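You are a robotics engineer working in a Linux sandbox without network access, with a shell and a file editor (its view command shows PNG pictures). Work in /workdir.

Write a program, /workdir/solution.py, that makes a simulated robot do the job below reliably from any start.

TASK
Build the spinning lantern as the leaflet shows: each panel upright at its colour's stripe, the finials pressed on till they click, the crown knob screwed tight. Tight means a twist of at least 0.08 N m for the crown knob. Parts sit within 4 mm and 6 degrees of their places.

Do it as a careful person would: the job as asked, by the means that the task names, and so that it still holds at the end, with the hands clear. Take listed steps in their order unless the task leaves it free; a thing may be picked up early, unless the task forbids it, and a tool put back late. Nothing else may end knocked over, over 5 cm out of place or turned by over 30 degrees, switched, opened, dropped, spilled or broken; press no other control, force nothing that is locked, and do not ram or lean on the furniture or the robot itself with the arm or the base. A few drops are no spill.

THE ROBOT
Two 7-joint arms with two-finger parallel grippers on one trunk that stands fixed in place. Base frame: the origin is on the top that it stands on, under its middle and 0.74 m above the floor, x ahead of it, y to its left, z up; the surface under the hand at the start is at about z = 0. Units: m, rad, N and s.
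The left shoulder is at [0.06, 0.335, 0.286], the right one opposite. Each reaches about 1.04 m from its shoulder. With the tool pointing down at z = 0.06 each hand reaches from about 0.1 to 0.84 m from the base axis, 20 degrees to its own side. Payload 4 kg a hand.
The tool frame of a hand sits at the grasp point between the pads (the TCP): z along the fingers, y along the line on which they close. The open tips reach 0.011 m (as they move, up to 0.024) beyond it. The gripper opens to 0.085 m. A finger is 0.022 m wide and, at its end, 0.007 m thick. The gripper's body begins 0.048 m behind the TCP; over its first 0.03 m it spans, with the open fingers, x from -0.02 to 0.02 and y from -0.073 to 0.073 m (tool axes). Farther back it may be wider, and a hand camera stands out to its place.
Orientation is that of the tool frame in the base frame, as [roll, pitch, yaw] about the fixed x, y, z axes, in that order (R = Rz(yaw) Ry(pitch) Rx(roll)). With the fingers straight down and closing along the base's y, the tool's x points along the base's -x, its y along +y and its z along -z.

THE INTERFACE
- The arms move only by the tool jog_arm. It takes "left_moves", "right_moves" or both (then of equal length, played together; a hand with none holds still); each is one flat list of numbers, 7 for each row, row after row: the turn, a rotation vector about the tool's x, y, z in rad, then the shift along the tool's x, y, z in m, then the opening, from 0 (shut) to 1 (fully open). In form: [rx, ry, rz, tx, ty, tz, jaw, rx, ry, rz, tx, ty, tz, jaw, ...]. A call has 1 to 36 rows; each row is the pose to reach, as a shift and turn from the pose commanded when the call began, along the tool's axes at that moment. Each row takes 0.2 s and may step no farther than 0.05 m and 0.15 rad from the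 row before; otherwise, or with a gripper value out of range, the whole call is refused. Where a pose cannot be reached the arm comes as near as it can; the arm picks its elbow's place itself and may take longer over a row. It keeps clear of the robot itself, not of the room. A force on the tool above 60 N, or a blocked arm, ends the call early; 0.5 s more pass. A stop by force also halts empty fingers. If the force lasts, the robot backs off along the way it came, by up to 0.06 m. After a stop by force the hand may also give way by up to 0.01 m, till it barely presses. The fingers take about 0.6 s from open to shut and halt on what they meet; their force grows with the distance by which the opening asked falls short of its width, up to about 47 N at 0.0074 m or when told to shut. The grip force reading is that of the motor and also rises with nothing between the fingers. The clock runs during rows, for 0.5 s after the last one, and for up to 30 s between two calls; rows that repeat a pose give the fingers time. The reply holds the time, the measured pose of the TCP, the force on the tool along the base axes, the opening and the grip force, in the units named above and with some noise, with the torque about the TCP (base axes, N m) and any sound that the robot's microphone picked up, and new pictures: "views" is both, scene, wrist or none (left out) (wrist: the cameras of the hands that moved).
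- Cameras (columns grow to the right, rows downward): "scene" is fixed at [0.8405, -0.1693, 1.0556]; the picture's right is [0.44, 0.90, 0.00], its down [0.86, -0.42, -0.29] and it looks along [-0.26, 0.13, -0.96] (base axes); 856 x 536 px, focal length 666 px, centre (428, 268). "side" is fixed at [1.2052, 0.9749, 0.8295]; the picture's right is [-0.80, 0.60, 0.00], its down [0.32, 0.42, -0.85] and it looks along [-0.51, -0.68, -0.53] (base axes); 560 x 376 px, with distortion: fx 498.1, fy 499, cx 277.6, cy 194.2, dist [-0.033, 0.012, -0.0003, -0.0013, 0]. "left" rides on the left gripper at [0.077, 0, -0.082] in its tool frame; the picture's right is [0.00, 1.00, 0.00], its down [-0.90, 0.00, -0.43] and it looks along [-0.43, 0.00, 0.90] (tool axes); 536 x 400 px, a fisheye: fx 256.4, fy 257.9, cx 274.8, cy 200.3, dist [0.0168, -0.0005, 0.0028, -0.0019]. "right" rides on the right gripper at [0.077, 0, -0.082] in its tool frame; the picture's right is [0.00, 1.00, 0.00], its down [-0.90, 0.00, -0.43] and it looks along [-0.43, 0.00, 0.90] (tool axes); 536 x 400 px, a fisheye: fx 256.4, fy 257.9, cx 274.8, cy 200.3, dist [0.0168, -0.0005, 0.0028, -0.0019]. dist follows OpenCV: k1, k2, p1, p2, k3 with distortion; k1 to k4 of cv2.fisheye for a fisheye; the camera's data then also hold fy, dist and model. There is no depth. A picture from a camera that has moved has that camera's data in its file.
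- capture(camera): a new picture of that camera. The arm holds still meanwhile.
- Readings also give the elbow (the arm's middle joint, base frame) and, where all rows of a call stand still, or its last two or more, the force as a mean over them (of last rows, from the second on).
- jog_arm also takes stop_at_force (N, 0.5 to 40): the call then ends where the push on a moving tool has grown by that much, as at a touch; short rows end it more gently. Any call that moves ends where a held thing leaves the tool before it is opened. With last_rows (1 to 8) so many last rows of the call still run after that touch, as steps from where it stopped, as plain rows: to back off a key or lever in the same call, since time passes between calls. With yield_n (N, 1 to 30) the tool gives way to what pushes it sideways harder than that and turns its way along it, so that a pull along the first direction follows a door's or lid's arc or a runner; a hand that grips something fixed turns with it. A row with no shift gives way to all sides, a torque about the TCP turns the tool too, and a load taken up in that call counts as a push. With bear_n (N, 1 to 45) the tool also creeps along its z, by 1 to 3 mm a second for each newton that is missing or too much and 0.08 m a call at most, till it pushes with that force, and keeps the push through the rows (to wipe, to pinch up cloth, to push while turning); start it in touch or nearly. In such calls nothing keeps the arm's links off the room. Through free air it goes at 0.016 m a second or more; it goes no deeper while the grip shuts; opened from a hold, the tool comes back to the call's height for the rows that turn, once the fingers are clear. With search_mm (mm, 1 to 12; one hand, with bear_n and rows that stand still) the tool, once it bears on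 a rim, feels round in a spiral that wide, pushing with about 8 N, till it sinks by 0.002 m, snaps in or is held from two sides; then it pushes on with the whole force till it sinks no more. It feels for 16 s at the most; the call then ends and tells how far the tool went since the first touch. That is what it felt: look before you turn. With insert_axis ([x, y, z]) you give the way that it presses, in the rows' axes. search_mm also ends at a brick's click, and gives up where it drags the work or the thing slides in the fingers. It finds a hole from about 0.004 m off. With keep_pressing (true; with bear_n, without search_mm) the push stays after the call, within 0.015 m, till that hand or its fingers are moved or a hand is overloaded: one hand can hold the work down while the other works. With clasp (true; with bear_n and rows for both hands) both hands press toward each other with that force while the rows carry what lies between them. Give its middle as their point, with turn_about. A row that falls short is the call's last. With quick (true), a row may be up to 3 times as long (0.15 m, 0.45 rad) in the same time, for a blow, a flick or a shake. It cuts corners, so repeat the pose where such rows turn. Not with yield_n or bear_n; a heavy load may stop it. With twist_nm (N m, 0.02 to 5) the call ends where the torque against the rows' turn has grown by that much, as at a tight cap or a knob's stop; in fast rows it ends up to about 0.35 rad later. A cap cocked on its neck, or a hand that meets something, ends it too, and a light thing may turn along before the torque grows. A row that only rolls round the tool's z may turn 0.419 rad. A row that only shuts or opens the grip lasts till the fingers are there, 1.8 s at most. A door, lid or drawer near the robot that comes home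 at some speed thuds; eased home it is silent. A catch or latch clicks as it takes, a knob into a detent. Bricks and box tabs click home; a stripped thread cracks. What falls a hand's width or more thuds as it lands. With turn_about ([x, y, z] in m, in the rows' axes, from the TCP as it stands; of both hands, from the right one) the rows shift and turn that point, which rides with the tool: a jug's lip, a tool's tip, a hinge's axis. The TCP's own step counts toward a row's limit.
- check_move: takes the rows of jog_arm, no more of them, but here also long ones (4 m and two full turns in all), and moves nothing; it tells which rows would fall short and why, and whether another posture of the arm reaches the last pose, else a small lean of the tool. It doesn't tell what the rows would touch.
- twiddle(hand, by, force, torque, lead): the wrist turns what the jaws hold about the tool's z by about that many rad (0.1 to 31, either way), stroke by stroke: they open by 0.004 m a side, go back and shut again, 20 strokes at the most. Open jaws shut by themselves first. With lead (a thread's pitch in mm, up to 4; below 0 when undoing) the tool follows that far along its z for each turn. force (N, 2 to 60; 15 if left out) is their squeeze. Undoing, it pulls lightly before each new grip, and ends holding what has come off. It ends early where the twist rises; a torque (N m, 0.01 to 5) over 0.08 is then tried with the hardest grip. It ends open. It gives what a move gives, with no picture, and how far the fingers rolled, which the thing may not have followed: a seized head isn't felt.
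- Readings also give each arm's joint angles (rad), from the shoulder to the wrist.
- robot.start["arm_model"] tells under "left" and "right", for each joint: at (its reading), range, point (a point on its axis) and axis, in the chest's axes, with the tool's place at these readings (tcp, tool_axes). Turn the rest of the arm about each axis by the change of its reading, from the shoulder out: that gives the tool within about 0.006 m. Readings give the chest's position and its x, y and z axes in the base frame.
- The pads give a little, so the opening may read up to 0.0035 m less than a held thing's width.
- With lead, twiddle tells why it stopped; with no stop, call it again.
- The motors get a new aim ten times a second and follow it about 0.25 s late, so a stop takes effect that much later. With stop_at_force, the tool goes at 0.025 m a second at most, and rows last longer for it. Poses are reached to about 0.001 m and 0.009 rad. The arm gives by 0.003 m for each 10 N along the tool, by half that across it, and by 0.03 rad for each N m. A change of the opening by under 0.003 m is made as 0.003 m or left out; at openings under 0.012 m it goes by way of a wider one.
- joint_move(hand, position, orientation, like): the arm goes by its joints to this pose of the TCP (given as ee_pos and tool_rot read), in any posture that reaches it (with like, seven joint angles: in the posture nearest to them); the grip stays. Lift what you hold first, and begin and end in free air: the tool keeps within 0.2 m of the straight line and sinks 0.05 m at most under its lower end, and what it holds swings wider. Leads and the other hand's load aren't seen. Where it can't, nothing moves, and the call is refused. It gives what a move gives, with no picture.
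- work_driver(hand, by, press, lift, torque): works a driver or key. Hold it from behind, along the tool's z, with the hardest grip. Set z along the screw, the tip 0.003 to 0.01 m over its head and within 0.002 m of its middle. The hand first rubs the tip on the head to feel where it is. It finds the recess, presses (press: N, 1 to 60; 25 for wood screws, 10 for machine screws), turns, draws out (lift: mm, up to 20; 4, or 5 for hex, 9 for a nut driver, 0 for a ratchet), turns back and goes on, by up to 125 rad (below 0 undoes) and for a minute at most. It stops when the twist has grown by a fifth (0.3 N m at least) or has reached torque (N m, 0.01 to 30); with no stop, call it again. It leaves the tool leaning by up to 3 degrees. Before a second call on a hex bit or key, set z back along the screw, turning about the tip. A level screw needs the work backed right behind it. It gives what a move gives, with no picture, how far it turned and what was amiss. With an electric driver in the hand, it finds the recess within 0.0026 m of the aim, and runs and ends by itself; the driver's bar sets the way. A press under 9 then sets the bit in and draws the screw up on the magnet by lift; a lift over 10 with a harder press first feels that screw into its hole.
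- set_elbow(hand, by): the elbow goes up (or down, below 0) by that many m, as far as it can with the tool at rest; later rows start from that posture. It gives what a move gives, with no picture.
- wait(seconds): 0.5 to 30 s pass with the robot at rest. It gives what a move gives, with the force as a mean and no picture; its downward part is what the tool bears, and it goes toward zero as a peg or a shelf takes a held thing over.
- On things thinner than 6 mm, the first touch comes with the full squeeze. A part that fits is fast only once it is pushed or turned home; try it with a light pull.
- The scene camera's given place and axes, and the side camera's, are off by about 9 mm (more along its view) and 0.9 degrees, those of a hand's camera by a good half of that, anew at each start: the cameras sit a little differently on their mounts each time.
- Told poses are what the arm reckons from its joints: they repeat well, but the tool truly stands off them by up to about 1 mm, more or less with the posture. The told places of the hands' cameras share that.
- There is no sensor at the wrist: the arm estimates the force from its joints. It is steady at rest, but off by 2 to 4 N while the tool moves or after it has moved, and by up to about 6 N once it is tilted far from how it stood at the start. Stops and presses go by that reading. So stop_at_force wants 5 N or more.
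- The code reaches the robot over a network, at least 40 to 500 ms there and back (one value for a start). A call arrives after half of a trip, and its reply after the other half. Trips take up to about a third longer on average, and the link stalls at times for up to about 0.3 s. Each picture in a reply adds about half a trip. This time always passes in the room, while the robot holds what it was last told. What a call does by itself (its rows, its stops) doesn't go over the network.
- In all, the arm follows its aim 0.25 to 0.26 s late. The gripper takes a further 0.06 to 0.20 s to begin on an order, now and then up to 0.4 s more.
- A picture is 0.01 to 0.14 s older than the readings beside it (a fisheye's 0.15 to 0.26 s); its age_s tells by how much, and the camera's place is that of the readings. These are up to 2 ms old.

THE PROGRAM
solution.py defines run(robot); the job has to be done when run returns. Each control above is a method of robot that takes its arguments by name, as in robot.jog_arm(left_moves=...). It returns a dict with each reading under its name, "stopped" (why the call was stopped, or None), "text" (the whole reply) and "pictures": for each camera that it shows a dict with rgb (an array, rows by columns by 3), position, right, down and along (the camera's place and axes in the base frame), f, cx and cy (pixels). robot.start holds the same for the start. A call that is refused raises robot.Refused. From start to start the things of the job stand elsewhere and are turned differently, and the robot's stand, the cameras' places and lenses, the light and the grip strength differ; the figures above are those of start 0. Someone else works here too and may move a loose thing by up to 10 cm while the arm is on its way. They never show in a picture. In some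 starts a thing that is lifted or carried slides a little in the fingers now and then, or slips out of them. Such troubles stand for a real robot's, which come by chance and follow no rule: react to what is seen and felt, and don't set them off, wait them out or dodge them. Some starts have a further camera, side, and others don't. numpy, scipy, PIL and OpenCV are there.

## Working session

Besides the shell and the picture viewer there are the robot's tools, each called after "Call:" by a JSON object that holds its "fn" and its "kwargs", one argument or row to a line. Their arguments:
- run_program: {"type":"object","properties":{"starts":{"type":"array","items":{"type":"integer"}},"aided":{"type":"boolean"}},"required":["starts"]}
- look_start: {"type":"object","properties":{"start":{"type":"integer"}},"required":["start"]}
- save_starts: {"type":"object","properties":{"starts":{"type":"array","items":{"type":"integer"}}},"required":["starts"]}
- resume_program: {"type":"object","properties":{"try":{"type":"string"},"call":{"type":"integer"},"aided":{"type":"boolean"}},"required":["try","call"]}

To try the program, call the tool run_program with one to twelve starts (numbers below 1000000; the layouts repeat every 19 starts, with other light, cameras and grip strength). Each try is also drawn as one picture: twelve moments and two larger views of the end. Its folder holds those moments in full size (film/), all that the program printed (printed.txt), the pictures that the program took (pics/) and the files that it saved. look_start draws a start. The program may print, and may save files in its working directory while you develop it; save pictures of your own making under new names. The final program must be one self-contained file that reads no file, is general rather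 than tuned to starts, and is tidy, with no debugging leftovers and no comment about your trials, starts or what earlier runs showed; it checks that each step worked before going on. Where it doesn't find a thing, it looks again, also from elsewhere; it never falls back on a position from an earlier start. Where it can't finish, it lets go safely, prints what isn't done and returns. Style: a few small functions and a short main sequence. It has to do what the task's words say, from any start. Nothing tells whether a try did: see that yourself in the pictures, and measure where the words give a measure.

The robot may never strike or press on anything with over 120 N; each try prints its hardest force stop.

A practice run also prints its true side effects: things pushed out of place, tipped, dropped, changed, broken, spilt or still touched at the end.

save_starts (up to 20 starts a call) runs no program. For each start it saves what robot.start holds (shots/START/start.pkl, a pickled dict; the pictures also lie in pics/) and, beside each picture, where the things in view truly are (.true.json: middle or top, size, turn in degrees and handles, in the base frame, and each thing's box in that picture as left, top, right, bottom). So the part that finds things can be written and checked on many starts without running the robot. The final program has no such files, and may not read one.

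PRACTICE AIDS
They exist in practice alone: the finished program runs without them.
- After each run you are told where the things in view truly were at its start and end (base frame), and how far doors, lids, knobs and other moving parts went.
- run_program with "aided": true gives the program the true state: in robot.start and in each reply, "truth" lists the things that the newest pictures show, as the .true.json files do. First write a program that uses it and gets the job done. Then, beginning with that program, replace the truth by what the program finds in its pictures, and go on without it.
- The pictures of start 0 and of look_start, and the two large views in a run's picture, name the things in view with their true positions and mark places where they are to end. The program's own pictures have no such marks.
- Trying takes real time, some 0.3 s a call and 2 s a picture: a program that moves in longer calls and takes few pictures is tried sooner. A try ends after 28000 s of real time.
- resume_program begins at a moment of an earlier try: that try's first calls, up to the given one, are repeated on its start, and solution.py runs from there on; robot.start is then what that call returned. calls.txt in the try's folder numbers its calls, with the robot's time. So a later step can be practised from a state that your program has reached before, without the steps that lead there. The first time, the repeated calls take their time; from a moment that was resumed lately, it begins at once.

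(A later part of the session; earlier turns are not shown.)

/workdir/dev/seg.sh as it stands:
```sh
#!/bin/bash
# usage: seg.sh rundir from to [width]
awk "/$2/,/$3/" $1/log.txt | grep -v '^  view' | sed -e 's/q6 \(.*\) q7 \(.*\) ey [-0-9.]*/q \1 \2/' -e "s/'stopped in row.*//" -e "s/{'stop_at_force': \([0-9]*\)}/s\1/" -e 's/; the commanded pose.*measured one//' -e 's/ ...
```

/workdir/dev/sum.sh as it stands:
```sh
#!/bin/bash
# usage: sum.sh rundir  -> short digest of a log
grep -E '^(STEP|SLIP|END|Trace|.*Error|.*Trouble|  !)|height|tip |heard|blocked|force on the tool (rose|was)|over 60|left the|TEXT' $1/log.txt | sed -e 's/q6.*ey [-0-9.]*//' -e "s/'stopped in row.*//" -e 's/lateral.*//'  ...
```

Call:
{"fn": "run_program", "kwargs": {
  "starts": [20,21,22,24,25,27,28,29,30,31,32,44]
}}

```text
start 20: the program ran to its end; ended at 1021 s after 383 calls; force stops 0; side effects: none; picture: runs/012_start20/film.png
truly, at the start (base frame, m): lantern plinth middle [0.541, 0.108, 0.013], turned -58.0 degrees; battery tea light middle [0.444, -0.274, 0.016], turned 33.0 degrees; battery tea light middle [0.669, -0.111, 0.019], turned -17.0 degrees; lantern spindle middle [0.565, 0.27, 0.068], turned 90.0 degrees; picture drum middle [0.6, -0.087, 0.028], turned 91.0 degrees; vane wheel middle [0.466, -0.074, 0.018], turned 86.0 degrees; grooved post middle [0.669, 0.27, 0.082], turned 90.0 degrees; grooved post middle [0.617, 0.27, 0.082], turned 90.0 degrees; grooved post middle [0.513, 0.27, 0.082], turned 90.0 degrees; grooved post middle [0.461, 0.27, 0.082], turned 90.0 degrees; red lantern panel middle [0.666, -0.22, 0.061], turned 91.0 degrees; yellow lantern panel middle [0.608, -0.222, 0.061], turned 91.0 degrees; green lantern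 panel middle [0.55, -0.223, 0.061], turned 91.0 degrees; blue lantern panel middle [0.492, -0.224, 0.061], turned 91.0 degrees; roof frame middle [0.48, 0.479, 0.023], turned -144.0 degrees; corner finial middle [0.67, 0.33, 0.019], turned 90.0 degrees
truly, at the end (base frame, m): lantern plinth middle [0.541, 0.108, 0.013], turned -58.0 degrees; battery tea light middle [0.526, 0.131, 0.029], turned -37.0 degrees; battery tea light middle [0.557, 0.085, 0.029], turned 66.0 degrees; lantern spindle middle [0.541, 0.108, 0.068], turned 83.0 degrees; picture drum middle [0.541, 0.107, 0.091], turned 119.0 degrees; vane wheel middle [0.541, 0.107, 0.121], turned 138.0 degrees; grooved post middle [0.617, 0.091, 0.081], turned 33.0 degrees; grooved post middle [0.524, 0.032, 0.081], turned 32.0 degrees; grooved post middle [0.558, 0.184, 0.081], turned 32.0 degrees; grooved post middle [0.465, 0.125, 0.081], turned 32.0 degrees; red lantern panel middle [0.495, 0.078, 0.079], turned 122.0 degrees; yellow lantern panel middle [0.571, 0.062, 0.079], turned 33.0 degrees; green lantern panel middle [0.588, 0.138, 0.079], turned 122.0 degrees; blue lantern panel middle [0.512, 0.155, 0.079], turned 32.0 degrees; roof frame middle [0.541, 0.108, 0.151], turned -147.0 degrees; corner finial middle [0.617, 0.091, 0.153], turned 64.0 degrees
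Not done: the crown knob is not tight

start 21: the program ran to its end; ended at 1159 s after 530 calls; force stops 0; side effects: none; picture: runs/012_start21/film.png
truly, at the start (base frame, m): lantern plinth middle [0.605, 0.013, 0.013], turned 18.0 degrees; battery tea light middle [0.704, -0.327, 0.016], turned -134.0 degrees; battery tea light middle [0.683, -0.226, 0.019], turned 95.0 degrees; lantern spindle middle [0.547, 0.165, 0.068], turned 89.0 degrees; picture drum middle [0.587, -0.19, 0.028], turned 90.0 degrees; vane wheel middle [0.501, -0.176, 0.018], turned 71.0 degrees; grooved post middle [0.651, 0.163, 0.082], turned 89.0 degrees; grooved post middle [0.599, 0.164, 0.082], turned 89.0 degrees; grooved post middle [0.495, 0.166, 0.082], turned 89.0 degrees; grooved post middle [0.443, 0.167, 0.082], turned 89.0 degrees; red lantern panel middle [0.65, -0.325, 0.061], turned 90.0 degrees; yellow lantern panel middle [0.592, -0.325, 0.061], turned 90.0 degrees; green lantern panel middle [0.534, -0.325, 0.061], turned 90.0 degrees; blue lantern panel middle [0.476, -0.325, 0.061], turned 90.0 degrees; roof frame middle [0.468, 0.355, 0.023], turned -79.0 degrees; corner finial middle [0.653, 0.223, 0.019], turned 89.0 degrees
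truly, at the end (base frame, m): lantern plinth middle [0.605, 0.012, 0.013], turned 18.0 degrees; battery tea light middle [0.578, 0.004, 0.029], turned -82.0 degrees; battery tea light middle [0.631, 0.021, 0.029], turned -171.0 degrees; lantern spindle middle [0.603, 0.01, 0.068], turned 29.0 degrees; picture drum middle [0.601, 0.008, 0.091], turned 124.0 degrees; vane wheel middle [0.6, 0.006, 0.121], turned 12.0 degrees; grooved post middle [0.674, -0.023, 0.081], turned 18.0 degrees; grooved post middle [0.57, -0.057, 0.081], turned 18.0 degrees; grooved post middle [0.64, 0.082, 0.081], turned 108.0 degrees; grooved post middle [0.536, 0.048, 0.081], turned 18.0 degrees; red lantern panel middle [0.622, -0.04, 0.079], turned 18.0 degrees; yellow lantern panel middle [0.657, 0.03, 0.079], turned -72.0 degrees; green lantern panel middle [0.588, 0.065, 0.079], turned 18.0 degrees; blue lantern panel middle [0.552, -0.005, 0.079], turned 108.0 degrees; roof frame middle [0.605, 0.013, 0.151], turned 18.0 degrees; corner finial middle [0.57, -0.057, 0.153], turned 65.0 degrees
Not done: no crown knob was found

start 22: the program ran to its end; ended at 430 s after 234 calls; force stops 0; side effects: none; picture: runs/012_start22/film.png
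truly, at the start (base frame, m): lantern plinth middle [0.555, 0.004, 0.013], turned 25.0 degrees; battery tea light middle [0.678, -0.187, 0.019], turned -101.0 degrees; battery tea light middle [0.705, -0.293, 0.016], turned 168.0 degrees; lantern spindle middle [0.565, 0.17, 0.068], turned 90.0 degrees; picture drum middle [0.581, -0.187, 0.028], turned 94.0 degrees; vane wheel middle [0.476, -0.166, 0.018], turned -178.0 degrees; grooved post middle [0.669, 0.17, 0.082], turned 90.0 degrees; grooved post middle [0.617, 0.17, 0.082], turned 90.0 degrees; grooved post middle [0.513, 0.17, 0.082], turned 90.0 degrees; grooved post middle [0.461, 0.17, 0.082], turned 90.0 degrees; red lantern panel middle [0.653, -0.317, 0.061], turned 94.0 degrees; yellow lantern panel middle [0.595, -0.321, 0.061], turned 94.0 degrees; green lantern panel middle [0.537, -0.325, 0.061], turned 94.0 degrees; blue lantern panel middle [0.479, -0.328, 0.061], turned 94.0 degrees; roof frame middle [0.503, 0.294, 0.023], turned 63.0 degrees; corner finial middle [0.67, 0.23, 0.019], turned 90.0 degrees
truly, at the end (base frame, m): lantern plinth middle [0.555, 0.004, 0.013], turned 25.0 degrees; battery tea light middle [0.581, 0.015, 0.029], turned -76.0 degrees; battery tea light middle [0.531, -0.008, 0.029], turned -173.0 degrees; lantern spindle middle [0.555, 0.004, 0.068], turned 14.0 degrees; picture drum middle [0.556, 0.004, 0.091], turned 123.0 degrees; vane wheel middle [0.555, 0.004, 0.121], turned -134.0 degrees; grooved post middle [0.629, -0.023, 0.081], turned 25.0 degrees; grooved post middle [0.528, -0.067, 0.081], turned 25.0 degrees; grooved post middle [0.582, 0.077, 0.081], turned 25.0 degrees; grooved post middle [0.482, 0.031, 0.081], turned 25.0 degrees;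 red lantern panel middle [0.653, -0.317, 0.061], turned 94.0 degrees; yellow lantern panel middle [0.595, -0.321, 0.061], turned 94.0 degrees; green lantern panel middle [0.537, -0.325, 0.061], turned 94.0 degrees; blue lantern panel middle [0.48, -0.091, 0.047], turned 161.0 degrees; roof frame middle [0.503, 0.294, 0.023], turned 63.0 degrees; corner finial middle [0.67, 0.23, 0.019], turned 90.0 degrees
Not done: no blue panel was found

start 24: the program ran to its end; ended at 967 s after 403 calls; force stops 0; side effects: none; picture: runs/012_start24/film.png
truly, at the start (base frame, m): lantern plinth middle [0.606, 0.013, 0.013], turned 74.0 degrees; battery tea light middle [0.665, -0.22, 0.019], turned 90.0 degrees; battery tea light middle [0.665, -0.158, 0.019], turned 90.0 degrees; lantern spindle middle [0.556, 0.171, 0.068], turned 89.0 degrees; picture drum middle [0.581, -0.176, 0.028], turned -149.0 degrees; vane wheel middle [0.479, -0.149, 0.018], turned 95.0 degrees; grooved post middle [0.66, 0.169, 0.082], turned 89.0 degrees; grooved post middle [0.608, 0.17, 0.082], turned 89.0 degrees; grooved post middle [0.504, 0.172, 0.082], turned 89.0 degrees; grooved post middle [0.452, 0.173, 0.082], turned 89.0 degrees; red lantern panel middle [0.65, -0.325, 0.061], turned 90.0 degrees; yellow lantern panel middle [0.592, -0.325, 0.061], turned 90.0 degrees; green lantern panel middle [0.534, -0.325, 0.061], turned 90.0 degrees; blue lantern panel middle [0.476, -0.325, 0.061], turned 90.0 degrees; roof frame middle [0.504, 0.317, 0.023], turned 89.0 degrees; corner finial middle [0.635, 0.221, 0.016], turned 26.0 degrees
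truly, at the end (base frame, m): lantern plinth middle [0.606, 0.013, 0.013], turned 74.0 degrees; battery tea light middle [0.598, -0.014, 0.029], turned 165.0 degrees; battery tea light middle [0.614, 0.04, 0.029], turned 92.0 degrees; lantern spindle middle [0.606, 0.013, 0.068], turned 28.0 degrees; picture drum middle [0.607, 0.013, 0.091], turned -133.0 degrees; vane wheel middle [0.606, 0.013, 0.121], turned 36.0 degrees; grooved post middle [0.643, -0.056, 0.081], turned 76.0 degrees; grooved post middle [0.674, 0.05, 0.081], turned 74.0 degrees; grooved post middle [0.538, -0.025, 0.081], turned 74.0 degrees; grooved post middle [0.568, 0.081, 0.081], turned 74.0 degrees; red lantern panel middle [0.659, -0.002, 0.079], turned -106.0 degrees; yellow lantern panel middle [0.621, 0.066, 0.079], turned 164.0 degrees; green lantern panel middle [0.553, 0.029, 0.079], turned 74.0 degrees; blue lantern panel middle [0.591, -0.04, 0.079], turned -16.0 degrees; roof frame middle [0.607, 0.013, 0.151], turned 74.0 degrees; corner finial middle [0.538, -0.025, 0.153], turned 87.0 degrees

start 25: the program ran to its end; ended at 983 s after 399 calls; force stops 0; side effects: none; picture: runs/012_start25/film.png
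truly, at the start (base frame, m): lantern plinth middle [0.556, 0.081, 0.013], turned 177.0 degrees; battery tea light middle [0.704, -0.33, 0.016], turned 43.0 degrees; battery tea light middle [0.567, -0.186, 0.019], turned 36.0 degrees; lantern spindle middle [0.565, 0.22, 0.068], turned 90.0 degrees; picture drum middle [0.592, -0.118, 0.028], turned 161.0 degrees; vane wheel middle [0.463, -0.113, 0.018], turned -22.0 degrees; grooved post middle [0.669, 0.22, 0.082], turned 90.0 degrees; grooved post middle [0.617, 0.22, 0.082], turned 90.0 degrees; grooved post middle [0.513, 0.22, 0.082], turned 90.0 degrees; grooved post middle [0.461, 0.22, 0.082], turned 90.0 degrees; red lantern panel middle [0.65, -0.275, 0.061], turned 90.0 degrees; yellow lantern panel middle [0.592, -0.275, 0.061], turned 90.0 degrees; green lantern panel middle [0.534, -0.275, 0.061], turned 90.0 degrees; blue lantern panel middle [0.476, -0.275, 0.061], turned 90.0 degrees; roof frame middle [0.544, 0.434, 0.023], turned -85.0 degrees; corner finial middle [0.67, 0.28, 0.019], turned 90.0 degrees
truly, at the end (base frame, m): lantern plinth middle [0.556, 0.081, 0.013], turned 177.0 degrees; battery tea light middle [0.585, 0.08, 0.029], turned 41.0 degrees; battery tea light middle [0.529, 0.083, 0.029], turned 173.0 degrees; lantern spindle middle [0.556, 0.082, 0.068], turned 26.0 degrees; picture drum middle [0.557, 0.082, 0.091], turned -83.0 degrees; vane wheel middle [0.556, 0.081, 0.121], turned -70.0 degrees; grooved post middle [0.609, 0.024, 0.081], turned 88.0 degrees; grooved post middle [0.613, 0.134, 0.081], turned 88.0 degrees; grooved post middle [0.498, 0.029, 0.081], turned 87.0 degrees; grooved post middle [0.503, 0.139, 0.081], turned 86.0 degrees; red lantern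 panel middle [0.558, 0.137, 0.079], turned -2.0 degrees; yellow lantern panel middle [0.5, 0.085, 0.079], turned 87.0 degrees; green lantern panel middle [0.553, 0.026, 0.079], turned -2.0 degrees; blue lantern panel middle [0.611, 0.08, 0.079], turned 88.0 degrees; roof frame middle [0.556, 0.082, 0.151], turned -92.0 degrees; corner finial middle [0.609, 0.024, 0.153], turned 60.0 degrees
Not done: the crown knob is not tight

start 27: the program ran to its end; ended at 982 s after 383 calls; force stops 0; side effects: none; picture: runs/012_start27/film.png
truly, at the start (base frame, m): lantern plinth middle [0.513, 0.113, 0.013], turned -86.0 degrees; battery tea light middle [0.678, -0.061, 0.019], turned -95.0 degrees; battery tea light middle [0.69, -0.174, 0.019], turned -96.0 degrees; lantern spindle middle [0.565, 0.27, 0.068], turned 90.0 degrees; picture drum middle [0.644, 0.002, 0.02], turned 96.0 degrees; vane wheel middle [0.523, -0.085, 0.018], turned 88.0 degrees; grooved post middle [0.669, 0.27, 0.082], turned 90.0 degrees; grooved post middle [0.617, 0.27, 0.082], turned 90.0 degrees; grooved post middle [0.513, 0.27, 0.082], turned 90.0 degrees; grooved post middle [0.461, 0.27, 0.082], turned 90.0 degrees; red lantern panel middle [0.65, -0.225, 0.061], turned 90.0 degrees; yellow lantern panel middle [0.592, -0.225, 0.061], turned 90.0 degrees; green lantern panel middle [0.534, -0.225, 0.061], turned 90.0 degrees; blue lantern panel middle [0.476, -0.225, 0.061], turned 90.0 degrees; roof frame middle [0.488, 0.456, 0.023], turned 19.0 degrees; corner finial middle [0.652, 0.332, 0.016], turned 1.0 degrees
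truly, at the end (base frame, m): lantern plinth middle [0.513, 0.113, 0.013], turned -87.0 degrees; battery tea light middle [0.516, 0.086, 0.029], turned -75.0 degrees; battery tea light middle [0.512, 0.14, 0.029], turned 122.0 degrees; lantern spindle middle [0.513, 0.113, 0.068], turned 82.0 degrees; picture drum middle [0.513, 0.113, 0.091], turned 99.0 degrees; vane wheel middle [0.514, 0.113, 0.121], turned 85.0 degrees; grooved post middle [0.455, 0.164, 0.081], turned 4.0 degrees; grooved post middle [0.571, 0.061, 0.081], turned 95.0 degrees; grooved post middle [0.564, 0.171, 0.081], turned 94.0 degrees; grooved post middle [0.462, 0.054, 0.081], turned 94.0 degrees; red lantern panel middle [0.458, 0.109, 0.079], turned 93.0 degrees; yellow lantern panel middle [0.516, 0.057, 0.079], turned 4.0 degrees; green lantern panel middle [0.568, 0.116, 0.079], turned -86.0 degrees; blue lantern panel middle [0.51, 0.168, 0.079], turned 3.0 degrees; roof frame middle [0.513, 0.112, 0.151], turned 4.0 degrees; corner finial middle [0.455, 0.164, 0.153], turned 76.0 degrees

start 28: the program ran to its end; ended at 874 s after 446 calls; force stops 0; side effects: none; picture: runs/012_start28/film.png
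truly, at the start (base frame, m): lantern plinth middle [0.503, 0.075, 0.013], turned -84.0 degrees; battery tea light middle [0.683, -0.069, 0.019], turned -29.0 degrees; battery tea light middle [0.706, -0.256, 0.015], turned -27.0 degrees; lantern spindle middle [0.565, 0.27, 0.068], turned 90.0 degrees; picture drum middle [0.614, -0.062, 0.028], turned -177.0 degrees; vane wheel middle [0.487, -0.09, 0.018], turned 90.0 degrees; grooved post middle [0.669, 0.27, 0.082], turned 90.0 degrees; grooved post middle [0.617, 0.27, 0.082], turned 90.0 degrees; grooved post middle [0.513, 0.27, 0.082], turned 90.0 degrees; grooved post middle [0.461, 0.27, 0.082], turned 90.0 degrees; red lantern panel middle [0.65, -0.225, 0.061], turned 90.0 degrees; yellow lantern panel middle [0.592, -0.225, 0.061], turned 90.0 degrees; green lantern panel middle [0.534, -0.225, 0.061], turned 90.0 degrees; blue lantern panel middle [0.476, -0.225, 0.061], turned 90.0 degrees; roof frame middle [0.455, 0.416, 0.023], turned -100.0 degrees; corner finial middle [0.663, 0.318, 0.016], turned -44.0 degrees
truly, at the end (base frame, m): lantern plinth middle [0.503, 0.075, 0.013], turned -84.0 degrees; battery tea light middle [0.505, 0.048, 0.029], turned -18.0 degrees; battery tea light middle [0.5, 0.103, 0.029], turned 24.0 degrees; lantern spindle middle [0.503, 0.075, 0.068], turned 33.0 degrees; picture drum middle [0.502, 0.075, 0.091], turned 111.0 degrees; vane wheel middle [0.503, 0.075, 0.121], turned 4.0 degrees; grooved post middle [0.442, 0.124, 0.081], turned 96.0 degrees; grooved post middle [0.564, 0.026, 0.081], turned 97.0 degrees; grooved post middle [0.551, 0.136, 0.081], turned 96.0 degrees; grooved post middle [0.454, 0.014, 0.081], turned 6.0 degrees; red lantern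 panel middle [0.448, 0.069, 0.079], turned -84.0 degrees; yellow lantern panel middle [0.508, 0.02, 0.079], turned 6.0 degrees; green lantern panel middle [0.558, 0.081, 0.079], turned 96.0 degrees; blue lantern panel middle [0.497, 0.13, 0.079], turned 7.0 degrees; roof frame middle [0.504, 0.075, 0.151], turned -174.0 degrees; corner finial middle [0.454, 0.014, 0.153], turned 61.0 degrees
Not done: no crown knob was found

start 29: the program ran to its end; ended at 1118 s after 504 calls; force stops 1, the hardest at 63 N; side effects: none; picture: runs/012_start29/film.png
truly, at the start (base frame, m): lantern plinth middle [0.552, 0.107, 0.013], turned -82.0 degrees; battery tea light middle [0.712, -0.179, 0.014], turned 100.0 degrees; battery tea light middle [0.665, -0.058, 0.019], turned 90.0 degrees; lantern spindle middle [0.556, 0.269, 0.068], turned 93.0 degrees; picture drum middle [0.587, -0.09, 0.028], turned 90.0 degrees; vane wheel middle [0.482, -0.052, 0.018], turned -124.0 degrees; grooved post middle [0.66, 0.275, 0.082], turned 93.0 degrees; grooved post middle [0.608, 0.272, 0.082], turned 93.0 degrees; grooved post middle [0.504, 0.267, 0.082], turned 93.0 degrees; grooved post middle [0.452, 0.264, 0.082], turned 93.0 degrees; red lantern panel middle [0.65, -0.225, 0.061], turned 90.0 degrees; yellow lantern panel middle [0.592, -0.225, 0.061], turned 90.0 degrees; green lantern panel middle [0.534, -0.225, 0.061], turned 90.0 degrees; blue lantern panel middle [0.476, -0.225, 0.061], turned 90.0 degrees; roof frame middle [0.459, 0.475, 0.023], turned 71.0 degrees; corner finial middle [0.658, 0.335, 0.019], turned 93.0 degrees
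truly, at the end (base frame, m): lantern plinth middle [0.552, 0.107, 0.013], turned -82.0 degrees; battery tea light middle [0.549, 0.135, 0.029], turned -172.0 degrees; battery tea light middle [0.556, 0.08, 0.029], turned 108.0 degrees; lantern spindle middle [0.552, 0.107, 0.068], turned 79.0 degrees; picture drum middle [0.552, 0.107, 0.091], turned 125.0 degrees; vane wheel middle [0.552, 0.107, 0.121], turned -74.0 degrees; grooved post middle [0.614, 0.06, 0.081], turned 98.0 degrees; grooved post middle [0.599, 0.169, 0.081], turned 98.0 degrees; grooved post middle [0.505, 0.045, 0.081], turned 98.0 degrees; grooved post middle [0.49, 0.154, 0.081], turned 98.0 degrees; red lantern panel middle [0.498, 0.099, 0.079], turned 98.0 degrees; yellow lantern panel middle [0.56, 0.053, 0.079], turned 8.0 degrees; green lantern panel middle [0.606, 0.115, 0.079], turned -82.0 degrees; blue lantern panel middle [0.544, 0.162, 0.079], turned 8.0 degrees; roof frame middle [0.553, 0.107, 0.151], turned 8.0 degrees; corner finial middle [0.599, 0.169, 0.153], turned 71.0 degrees
Not done: no crown knob was found

start 30: the program ran to its end; ended at 1165 s after 499 calls; force stops 0; side effects: none; picture: runs/012_start30/film.png
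truly, at the start (base frame, m): lantern plinth middle [0.51, 0.009, 0.013], turned 100.0 degrees; battery tea light middle [0.705, -0.267, 0.016], turned 1.0 degrees; battery tea light middle [0.706, -0.137, 0.015], turned 19.0 degrees; lantern spindle middle [0.556, 0.171, 0.068], turned 88.0 degrees; picture drum middle [0.621, -0.138, 0.028], turned -76.0 degrees; vane wheel middle [0.492, -0.16, 0.018], turned -145.0 degrees; grooved post middle [0.66, 0.168, 0.082], turned 88.0 degrees; grooved post middle [0.608, 0.17, 0.082], turned 88.0 degrees; grooved post middle [0.504, 0.173, 0.082], turned 88.0 degrees; grooved post middle [0.452, 0.174, 0.082], turned 88.0 degrees; red lantern panel middle [0.65, -0.325, 0.061], turned 90.0 degrees; yellow lantern panel middle [0.592, -0.325, 0.061], turned 90.0 degrees; green lantern panel middle [0.534, -0.325, 0.061], turned 90.0 degrees; blue lantern panel middle [0.476, -0.325, 0.061], turned 90.0 degrees; roof frame middle [0.456, 0.361, 0.023], turned 15.0 degrees; corner finial middle [0.624, 0.24, 0.016], turned -129.0 degrees
truly, at the end (base frame, m): lantern plinth middle [0.51, 0.009, 0.013], turned 100.0 degrees; battery tea light middle [0.515, -0.018, 0.029], turned 98.0 degrees; battery tea light middle [0.506, 0.036, 0.029], turned 108.0 degrees; lantern spindle middle [0.51, 0.009, 0.068], turned 20.0 degrees; picture drum middle [0.511, 0.009, 0.091], turned -112.0 degrees; vane wheel middle [0.51, 0.009, 0.121], turned -118.0 degrees; grooved post middle [0.573, -0.036, 0.081], turned 12.0 degrees; grooved post middle [0.465, -0.055, 0.081], turned 12.0 degrees; grooved post middle [0.555, 0.072, 0.081], turned 100.0 degrees; grooved post middle [0.447, 0.054, 0.081], turned 11.0 degrees; red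 lantern panel middle [0.564, 0.019, 0.079], turned -80.0 degrees; yellow lantern panel middle [0.501, 0.064, 0.079], turned 10.0 degrees; green lantern panel middle [0.456, 0.0, 0.079], turned 99.0 degrees; blue lantern panel middle [0.519, -0.045, 0.079], turned 9.0 degrees; roof frame middle [0.51, 0.01, 0.151], turned 9.0 degrees; corner finial middle [0.555, 0.072, 0.153], turned 59.0 degrees

start 31: the program ran to its end; ended at 434 s after 226 calls; force stops 0; side effects: none; picture: runs/012_start31/film.png
truly, at the start (base frame, m): lantern plinth middle [0.555, 0.077, 0.013], turned 89.0 degrees; battery tea light middle [0.705, -0.122, 0.016], turned -44.0 degrees; battery tea light middle [0.712, -0.243, 0.014], turned 155.0 degrees; lantern spindle middle [0.565, 0.216, 0.068], turned 92.0 degrees; picture drum middle [0.627, -0.059, 0.025], turned -104.0 degrees; vane wheel middle [0.478, -0.103, 0.018], turned -52.0 degrees; grooved post middle [0.669, 0.22, 0.082], turned 92.0 degrees; grooved post middle [0.617, 0.218, 0.082], turned 92.0 degrees; grooved post middle [0.513, 0.214, 0.082], turned 92.0 degrees; grooved post middle [0.461, 0.212, 0.082], turned 92.0 degrees; red lantern panel middle [0.65, -0.275, 0.061], turned 90.0 degrees; yellow lantern panel middle [0.592, -0.275, 0.061], turned 90.0 degrees; green lantern panel middle [0.534, -0.275, 0.061], turned 90.0 degrees; blue lantern panel middle [0.476, -0.275, 0.061], turned 90.0 degrees; roof frame middle [0.461, 0.394, 0.023], turned -168.0 degrees; corner finial middle [0.643, 0.258, 0.016], turned 60.0 degrees
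truly, at the end (base frame, m): lantern plinth middle [0.555, 0.077, 0.013], turned 89.0 degrees; battery tea light middle [0.556, 0.105, 0.029], turned -43.0 degrees; battery tea light middle [0.553, 0.049, 0.029], turned 141.0 degrees; lantern spindle middle [0.555, 0.077, 0.068], turned 77.0 degrees; picture drum middle [0.555, 0.076, 0.091], turned -149.0 degrees; vane wheel middle [0.555, 0.077, 0.121], turned 23.0 degrees; grooved post middle [0.609, 0.021, 0.081], turned 89.0 degrees; grooved post middle [0.611, 0.131, 0.081], turned 89.0 degrees; grooved post middle [0.499, 0.023, 0.081], turned 90.0 degrees; grooved post middle [0.501, 0.133, 0.081], turned 89.0 degrees; red lantern panel middle [0.65, -0.275, 0.061], turned 90.0 degrees; yellow lantern panel middle [0.592, -0.275, 0.061], turned 90.0 degrees; green lantern panel middle [0.5, 0.078, 0.079], turned 89.0 degrees; blue lantern panel middle [0.554, 0.022, 0.079], turned -1.0 degrees; roof frame middle [0.461, 0.394, 0.023], turned -168.0 degrees; corner finial middle [0.646, 0.256, 0.016], turned -34.0 degrees
Not done: the right arm's way is blocked

start 32: the program ran to its end; ended at 474 s after 245 calls; force stops 0; side effects: none; picture: runs/012_start32/film.png
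truly, at the start (base frame, m): lantern plinth middle [0.568, 0.111, 0.013], turned 165.0 degrees; battery tea light middle [0.704, -0.277, 0.016], turned -13.0 degrees; battery tea light middle [0.705, -0.21, 0.016], turned 71.0 degrees; lantern spindle middle [0.565, 0.27, 0.068], turned 90.0 degrees; picture drum middle [0.632, -0.064, 0.028], turned 90.0 degrees; vane wheel middle [0.487, -0.09, 0.018], turned 90.0 degrees; grooved post middle [0.669, 0.27, 0.082], turned 90.0 degrees; grooved post middle [0.617, 0.27, 0.082], turned 90.0 degrees; grooved post middle [0.513, 0.27, 0.082], turned 90.0 degrees; grooved post middle [0.461, 0.27, 0.082], turned 90.0 degrees; red lantern panel middle [0.65, -0.225, 0.061], turned 90.0 degrees; yellow lantern panel middle [0.592, -0.225, 0.061], turned 90.0 degrees; green lantern panel middle [0.534, -0.225, 0.061], turned 90.0 degrees; blue lantern panel middle [0.476, -0.225, 0.061], turned 90.0 degrees; roof frame middle [0.456, 0.472, 0.023], turned -159.0 degrees; corner finial middle [0.67, 0.33, 0.019], turned 90.0 degrees
truly, at the end (base frame, m): lantern plinth middle [0.568, 0.111, 0.013], turned 165.0 degrees; battery tea light middle [0.541, 0.119, 0.029], turned 25.0 degrees; battery tea light middle [0.594, 0.103, 0.029], turned 88.0 degrees; lantern spindle middle [0.567, 0.111, 0.068], turned 23.0 degrees; picture drum middle [0.568, 0.111, 0.091], turned 117.0 degrees; vane wheel middle [0.567, 0.111, 0.121], turned 148.0 degrees; grooved post middle [0.606, 0.043, 0.081], turned 75.0 degrees; grooved post middle [0.635, 0.15, 0.081], turned 75.0 degrees; grooved post middle [0.501, 0.072, 0.081], turned 75.0 degrees; grooved post middle [0.529, 0.178, 0.081], turned 75.0 degrees; red lantern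 panel middle [0.65, -0.225, 0.061], turned 90.0 degrees; yellow lantern panel middle [0.515, 0.125, 0.079], turned 75.0 degrees; green lantern panel middle [0.554, 0.058, 0.079], turned -15.0 degrees; blue lantern panel middle [0.621, 0.097, 0.079], turned -105.0 degrees; roof frame middle [0.456, 0.472, 0.023], turned -159.0 degrees; corner finial middle [0.67, 0.33, 0.019], turned 90.0 degrees
Not done: the right arm's way is blocked

start 44: the program ran to its end; ended at 532 s after 250 calls; force stops 0; side effects: none; picture: runs/012_start44/film.png
truly, at the start (base frame, m): lantern plinth middle [0.556, 0.081, 0.013], turned 177.0 degrees; battery tea light middle [0.704, -0.33, 0.016], turned 43.0 degrees; battery tea light middle [0.567, -0.186, 0.019], turned 36.0 degrees; lantern spindle middle [0.565, 0.22, 0.068], turned 90.0 degrees; picture drum middle [0.592, -0.118, 0.028], turned 161.0 degrees; vane wheel middle [0.463, -0.113, 0.018], turned -22.0 degrees; grooved post middle [0.669, 0.22, 0.082], turned 90.0 degrees; grooved post middle [0.617, 0.22, 0.082], turned 90.0 degrees; grooved post middle [0.513, 0.22, 0.082], turned 90.0 degrees; grooved post middle [0.461, 0.22, 0.082], turned 90.0 degrees; red lantern panel middle [0.65, -0.275, 0.061], turned 90.0 degrees; yellow lantern panel middle [0.592, -0.275, 0.061], turned 90.0 degrees; green lantern panel middle [0.534, -0.275, 0.061], turned 90.0 degrees; blue lantern panel middle [0.476, -0.275, 0.061], turned 90.0 degrees; roof frame middle [0.544, 0.434, 0.023], turned -85.0 degrees; corner finial middle [0.67, 0.28, 0.019], turned 90.0 degrees
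truly, at the end (base frame, m): lantern plinth middle [0.556, 0.081, 0.013], turned 177.0 degrees; battery tea light middle [0.584, 0.081, 0.029], turned 50.0 degrees; battery tea light middle [0.529, 0.082, 0.029], turned -94.0 degrees; lantern spindle middle [0.556, 0.081, 0.068], turned 75.0 degrees; picture drum middle [0.557, 0.082, 0.091], turned 177.0 degrees; vane wheel middle [0.556, 0.081, 0.121], turned -68.0 degrees; grooved post middle [0.608, 0.024, 0.081], turned 87.0 degrees; grooved post middle [0.613, 0.134, 0.081], turned 87.0 degrees; grooved post middle [0.498, 0.029, 0.081], turned 88.0 degrees; grooved post middle [0.503, 0.139, 0.081], turned 87.0 degrees; red lantern panel middle [0.65, -0.275, 0.061], turned 90.0 degrees; yellow lantern panel middle [0.592, -0.275, 0.061], turned 90.0 degrees; green lantern panel middle [0.509, -0.034, 0.02], turned 13.0 degrees; blue lantern panel middle [0.61, 0.079, 0.079], turned -92.0 degrees; roof frame middle [0.544, 0.434, 0.023], turned -85.0 degrees; corner finial middle [0.67, 0.28, 0.019], turned 90.0 degrees
Not done: no green panel was found
```

```bash
cd /workdir; cp -r src dev/src_012; for k in 20 21 22 24 25 27; do echo "== $k"; dev/sum.sh runs/012_start$k 150 | grep -vE '^STEP [0-9]+ [a-z ]+ #[0-9]+ \|   height -?[0-2]\.[0-9] ( \|   tip at -?[01]\.[0-9])?$'; done
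```

```text
== 20

STEP 16 finial #311
     ! not sighted |   height 1.0  |   tip at 0.4
         TEXT fingers rolled: 15.882 | strokes: 6 [-0.11, -0.12, 0.01]
         TEXT fingers rolled: 12.566 | strokes: 5 [0.03, -0.13, 0.03]
         TEXT fingers rolled: 8.744 | strokes: 5 | stopped: the twist at the wrist rose to the torque asked for [-0.16, -0.2, -0.08]
   END wall 2394
== 21

STEP 0 tea light #41 |   height 4.5 
     ! caught; now height 4.0 |   height 3.5 
     ! caught; now height 1.3
STEP 6 post #141 |   height 14.0 
     ! caught; now height 14.9 |   height -0.6 
STEP 11 yellow panel #232
         TEXT right hand out of reach, approached as far as the arm can: row 30 (row 30: joint 6 at its end (1 is at the shoulder); short by 0.008 m and  |   height -0.8 
STEP 14 finial #285
     ! not sighted |   height 0.7  |   tip at -0.0
STEP 16 finial #331
       l #338 play13  t 654.9 p [0.6035 0.1202 0.198 ] err [0.0 0.0 0.0 | -0.0 -0.0 0.0] gap 0.0088 0.1 F [ 0.2  0.  -1.8]  stopped in row 12 (left hand)
   SLIP finial [603.5 120.2 198.0 | -175.5 39.1 -0.1]
     ! not confirmed |   height 0.7  |   tip at 0.6
STEP 17 finial #379
     ! not sighted
     ! not sighted
     ! not sighted
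     ! not sighted |   height 0.7  |   tip at 0.1
         TEXT fingers rolled: 15.533 | strokes: 6 [0.1, 0.01, -0.07]
         TEXT fingers rolled: 12.566 | strokes: 5 [0.08, 0.12, 0.08]
         TEXT fingers rolled: 9.774 | strokes: 6 | stopped: the twist at the wrist rose to the torque asked for [-0.01, 0.02, -0.06]
     ! not confirmed
   END wall 2634
== 22

STEP 0 tea light #41 |   height 5.4 
     ! caught; now height -1.3
STEP 9 blue panel #185
       r #193 play35  t 376.8 p [ 0.508  -0.1292  0.2921] err [0.0 -0.0 0.0 | 0.0 0.0 0.0] gap 0.0 30.5 F [ 0.3  1.1 -1.5]  stopped in row 26 (right hand
   SLIP blue panel [508.0 -129.2 292.1 | -157.3 -86.9 -0.1]
   END wall 918
== 24

STEP 0 tea light #41 |   height 4.8 
     ! caught; now height 5.0 |   height -1.8 
STEP 1 tea light #60 |   height 5.3 
     ! caught; now height 2.3
STEP 12 red panel #238 |   height -3.9 
         TEXT fingers rolled: 15.533 | strokes: 6 [-0.04, 0.47, -0.14]
         TEXT fingers rolled: 12.566 | strokes: 5 [-0.19, 0.4, -0.08]
         TEXT fingers rolled: 9.652 | strokes: 6 | stopped: the twist at the wrist rose to the torque asked for [0.14, 0.34, 0.0]
   END wall 2395
== 25

STEP 3 drum #84
     ! not sighted |   height -0.7 
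         TEXT fingers rolled: 15.882 | strokes: 6 [-0.24, 0.19, 0.02]
         TEXT fingers rolled: 12.392 | strokes: 5 [-0.16, -0.03, 0.01]
         TEXT fingers rolled: 8.762 | strokes: 5 | stopped: the twist at the wrist rose to the torque asked for [-0.04, -0.16, -0.1]
   END wall 2307
== 27

STEP 17 finial #334
         TEXT left hand out of reach, approached as far as the arm can: row 11 (row 11: joint 6 at its end (1 is at the shoulder); short by 0.012 m and 0 |   height 0.6  |   tip at 0.7
         TEXT fingers rolled: 16.057 | strokes: 6 [0.31, 0.13, 0.08]
         TEXT fingers rolled: 12.566 | strokes: 5 [0.34, -0.02, 0.22]
         TEXT fingers rolled: 8.762 | strokes: 5 | stopped: the twist at the wrist rose to the torque asked for [0.11, 0.34, 0.2]
   END wall 2285
```

```bash
cd /workdir; for k in 28 29 30 31 32 44; do echo "== $k"; dev/sum.sh runs/012_start$k 150 | grep -vE '^STEP [0-9]+ [a-z ]+ #[0-9]+ \|   height -?[0-2]\.[0-9] ( \|   tip at -?[01]\.[0-9])?$'; done
```

```text
== 28

STEP 18 crown knob #370
     ! not sighted |   height 2.6 
         TEXT fingers rolled: 3.665 | strokes: 2 | stopped: the grip shut on nothing [-0.01, -0.05, -0.01]
     ! not confirmed
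   END wall 1942
== 29

STEP 5 post #125 |   height 15.5 
     ! caught; now height 16.4 |   height 15.0 
     ! caught; now height 14.5 |   height -0.1 
STEP 16 finial #332 |   height 4.5 
     ! caught; now height 4.7 |   height 0.8 
       l #350 play1  t 684.3 p [0.5083 0.0435 0.1794] err [0.1 -0.6 -0.1 | -0.1 0.2 -0.1] gap 0.0269 0.0 F [1.4 2.  1.4]   {'heard': 'thud'}
     ! not confirmed |   height -4.2  |   tip at 0.5
STEP 17 finial #383
     ! not sighted
       r #400 play36  t 780.5 p [0.4661 0.2902 0.2928] err [0.0 0.0 0.0 | -0.0 -0.0 -0.0] gap 0.016 25.8 F [-0.4 -1.2 -0.8]  stopped in row 30 (right han
         TEXT left joints allow a turn about the tool's z of: [2.967, -4.014] | stops so far: 1 [-0.17, 0.14, 0.04]
         TEXT left joints allow a turn about the tool's z of: [2.967, -4.014] | stops so far: 2, the hardest at 63 N [-0.19, 0.23, -0.25] |   height 1.0  |   tip at 0.2
STEP 18 crown knob #433 |   height 3.3 
     ! caught; now height -1.8
         TEXT stops so far: 2, the hardest at 63 N | fingers rolled: 16.057 | strokes: 6 [0.09, 0.03, -0.02]
         TEXT stops so far: 2, the hardest at 63 N | fingers rolled: 12.566 | strokes: 5 [-0.3, 0.21, -0.08]
         TEXT stops so far: 2, the hardest at 63 N | fingers rolled: 6.283 | strokes: 3 | stopped: the grip shut on nothing [-0.1, 0.21, -0.03]
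     ! not confirmed
   END wall 2608
== 30

STEP 3 drum #84 |   height -5.0  |   height -5.0  |   height -4.7  |   height -5.0  |   height -4.5  |   height -5.6 
     ! put back |   height -1.6 
STEP 9 blue panel #235
       r #241 play7  t 472.0 p [ 0.4741 -0.3282  0.1594] err [0.0 0.0 0.0 | 0.0 0.0 -0.0] gap 0.0 32.0 F [-0.8  0.4  0.2]  stopped in row 7 (right hand):
     ! grab failed
     ! not sighted |   height 0.2 
STEP 12 red panel #300
     ! not sighted |   height -0.1 
         TEXT fingers rolled: 15.882 | strokes: 6 [-0.19, -0.16, 0.17]
         TEXT fingers rolled: 12.566 | strokes: 5 [-0.2, -0.28, 0.12]
         TEXT fingers rolled: 8.762 | strokes: 5 | stopped: the twist at the wrist rose to the torque asked for [-0.18, -0.2, 0.15]
   END wall 2571
== 31

STEP 11 yellow panel #216
       r #217 play14  t 420.0 p [ 0.5833 -0.2671  0.1936] err [0.0 0.0 0.0 | 0.0 -0.0 0.0] gap 0.014 0.0 F [ 0.8 -1.3  0.2]  stopped in row 12 (right han
       r #220 play3  t 425.6 p [ 0.5874 -0.2853  0.1911] err [0.0 0.0 -0.0 | -0.0 0.0 0.0] gap 0.014 0.1 F [ 0.9 -0.8 -1.7]  stopped in row 3 (right hand
       r #223 play2  t 428.7 p [ 0.5899 -0.3019  0.1731] err [0.0 0.0 0.0 | -0.0 0.0 0.0] gap 0.014 0.1 F [ 2.5  0.2 -1.2]  stopped in row 2 (right hand)
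   END wall 958
== 32

STEP 12 red panel #235
       r #236 play14  t 459.8 p [ 0.6088 -0.1504  0.1941] err [0.0 -0.0 0.0 | -0.0 -0.0 -0.0] gap 0.014 0.1 F [ 0.4 -1.4  0.9]  stopped in row 10 (right 
       r #239 play4  t 466.0 p [ 0.6112 -0.1541  0.2124] err [-0.0 0.0 0.0 | 0.0 0.0 0.0] gap 0.014 0.0 F [ 0.  -2.4  1.4]  stopped in row 2 (right hand)
       r #242 play4  t 468.8 p [ 0.6131 -0.1579  0.2289] err [0.0 0.0 0.0 | 0.0 -0.0 -0.0] gap 0.014 0.0 F [-0.3 -2.7  0.3]  stopped in row 2 (right hand
   END wall 1044
== 44

STEP 9 blue panel #182 |   height 4.4 
     ! caught; now height -0.9
STEP 10 green panel #202
       r #209 play22  t 463.9 p [ 0.5152 -0.1397  0.2925] err [0.0 -0.0 0.0 | -0.0 -0.0 0.0] gap 0.0 28.1 F [ 0.   0.3 -2.9]  stopped in row 14 (right ha
   SLIP green panel [515.2 -139.7 292.5 | 165.1 69.1 0.4]
   END wall 1096
```

```bash
cd /workdir; dev/seg.sh runs/012_start31 '^STEP 11 ' '^END' 520 | grep -v '^fit'; echo; dev/seg.sh runs/012_start32 '^STEP 12 ' '^END' 520 | grep -v '^fit' | head -4; grep -h 'stopped in row' runs/012_start3[12]/log.txt | grep -v TOUCH | sed 's/.*ey/ey/' | cut -c1-330
```

```text
STEP 11 yellow panel call 216 cpu 57 wall 936
PICK yellow panel right cost 1.29 grip [-0.0 -25.6 111.7 | -116.4 -116.4 -20.5] at [593.9 -275.9 8.0 | 0.1 -1.5 -0.0] goal [556.4 132.6 25.8 | -0.0 -0.0 -91.0]
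r #217 play14  t 420.0 p [ 0.5833 -0.2671  0.1936] err [0.0 0.0 0.0 | 0.0 -0.0 0.0] gap 0.014 0.0 F [ 0.8 -1.3  0.2] q 1.1 1.3 stopped in row 12 (right hand): the arm was blocked (upper arm on something outside) {'hardest press of base, trunk or arm so far': '77 N', 'stops so far': 1, 
r #218 play2  t 421.0 p [ 0.5829 -0.267   0.214 ] err [0.2 -0.4 -0.4 | 0.0 -0.0 0.0] gap 0.014 0.0 F [ 1.2 -1.8 -1.1] q 1.2 1.3  {'hardest press of base, trunk or arm so far': '77 N', 'stops so far': 1}
l #219 play10  t 423.7 p [0.45   0.3695 0.3403] err [0.0 0.5 -0.3 | -0.1 -0.1 -0.1] gap 0.0292 0.0 F [ 2.2  0.2 -0.2] q 1.4 0.1  {'hardest press of base, trunk or arm so far': '77 N', 'stops so far': 1}
r #220 play3  t 425.6 p [ 0.5874 -0.2853  0.1911] err [0.0 0.0 -0.0 | -0.0 0.0 0.0] gap 0.014 0.1 F [ 0.9 -0.8 -1.7] q 1.1 1.4 stopped in row 3 (right hand): the arm was blocked (upper arm on something outside) {'hardest press of base, trunk or arm so far': '77 N', 'stops so far': 2, 
r #221 play2  t 426.6 p [ 0.5875 -0.2849  0.2116] err [0.5 0.1 -0.3 | -0.0 -0.0 0.1] gap 0.014 0.0 F [-0.3 -0.9 -1.2] q 1.2 1.4  {'hardest press of base, trunk or arm so far': '77 N', 'stops so far': 2}
l #222 play2  t 427.6 p [0.4501 0.3695 0.3402] err [0.1 0.5 -0.2 | -0.1 -0.2 -0.1] gap 0.0292 0.0 F [ 1.9  0.4 -0.4] q 1.4 0.1  {'hardest press of base, trunk or arm so far': '77 N', 'stops so far': 2}
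r #223 play2  t 428.7 p [ 0.5899 -0.3019  0.1731] err [0.0 0.0 0.0 | -0.0 0.0 0.0] gap 0.014 0.1 F [ 2.5  0.2 -1.2] q 1.1 1.4 stopped in row 2 (right hand): the arm was blocked (upper arm on something outside) {'hardest press of base, trunk or arm so far': '77 N', 'stops so far': 3, 
r #224 play2  t 429.7 p [ 0.5896 -0.3017  0.1923] err [-0.1 -0.3 0.8 | 0.0 0.2 0.1] gap 0.014 0.2 F [ 1.9 -1.7 -0.7] q 1.1 1.4  {'hardest press of base, trunk or arm so far': '77 N', 'stops so far': 3}
r #225 play15  t 433.4 p [ 0.4491 -0.3694  0.3394] err [-0.9 -0.6 0.6 | 0.2 -0.2 0.0] gap 0.014 0.1 F [ 1.1  0.3 -1.1] q 1.4 0.0  {'hardest press of base, trunk or arm so far': '77 N', 'stops so far': 3}
l #226 play2  t 434.4 p [0.4501 0.3695 0.3403] err [0.1 0.5 -0.3 | -0.1 -0.2 -0.1] gap 0.0292 0.1 F [ 1.8  0.7 -0.4] q 1.4 0.1  {'hardest press of base, trunk or arm so far': '77 N', 'stops so far': 3}
END wall 958

STEP 12 red panel call 235 cpu 58 wall 1023
PICK red panel right cost 2.81 grip [-0.0 -28.2 111.7 | -110.4 -110.4 -29.6] at [651.5 -225.3 8.0 | -0.6 -1.3 0.5] goal [581.7 164.7 26.4 | -0.0 0.0 -105.0]
r #236 play14  t 459.8 p [ 0.6088 -0.1504  0.1941] err [0.0 -0.0 0.0 | -0.0 -0.0 -0.0] gap 0.014 0.1 F [ 0.4 -1.4  0.9] q 1.0 1.1 stopped in row 10 (right hand): the arm was blocked (upper arm on something outside) {'hardest press of base, trunk or arm so far': '39 N', 'stops so far': 1, 
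r #237 play2  t 460.7 p [ 0.6096 -0.1522  0.2134] err [-1.9 0.9 -0.0 | -0.1 -0.1 0.3] gap 0.014 0.0 F [-0.1 -2.1  2. ] q 1.1 1.1  {'hardest press of base, trunk or arm so far': '39 N', 'stops so far': 1}
ey -0.49 stopped in row 12 (right hand): the arm was blocked (upper arm on something outside); the commanded pose is now the measured one {'hardest press of base, trunk or arm so far': '77 N', 'stops so far': 1, 'stopped in row 12 (right hand)': 'the arm was blocked (upper arm on something outside); the commanded pose is now the
ey -0.48 stopped in row 3 (right hand): the arm was blocked (upper arm on something outside); the commanded pose is now the measured one {'hardest press of base, trunk or arm so far': '77 N', 'stops so far': 2, 'stopped in row 3 (right hand)': 'the arm was blocked (upper arm on something outside); the commanded pose is now the m
ey -0.50 stopped in row 2 (right hand): the arm was blocked (upper arm on something outside); the commanded pose is now the measured one {'hardest press of base, trunk or arm so far': '77 N', 'stops so far': 3, 'stopped in row 2 (right hand)': 'the arm was blocked (upper arm on something outside); the commanded pose is now the m
ey -0.44 stopped in row 10 (right hand): the arm was blocked (upper arm on something outside); the commanded pose is now the measured one {'hardest press of base, trunk or arm so far': '39 N', 'stops so far': 1, 'stopped in row 10 (right hand)': 'the arm was blocked (upper arm on something outside); the commanded pose is now the
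ey -0.44 stopped in row 2 (right hand): the arm was blocked (upper arm on something outside); the commanded pose is now the measured one {'hardest press of base, trunk or arm so far': '39 N', 'stops so far': 2, 'stopped in row 2 (right hand)': 'the arm was blocked (upper arm on something outside); the commanded pose is now the m
ey -0.44 stopped in row 2 (right hand): the arm was blocked (upper arm on something outside); the commanded pose is now the measured one {'hardest press of base, trunk or arm so far': '39 N', 'stops so far': 3, 'stopped in row 2 (right hand)': 'the arm was blocked (upper arm on something outside); the commanded pose is now the m
```

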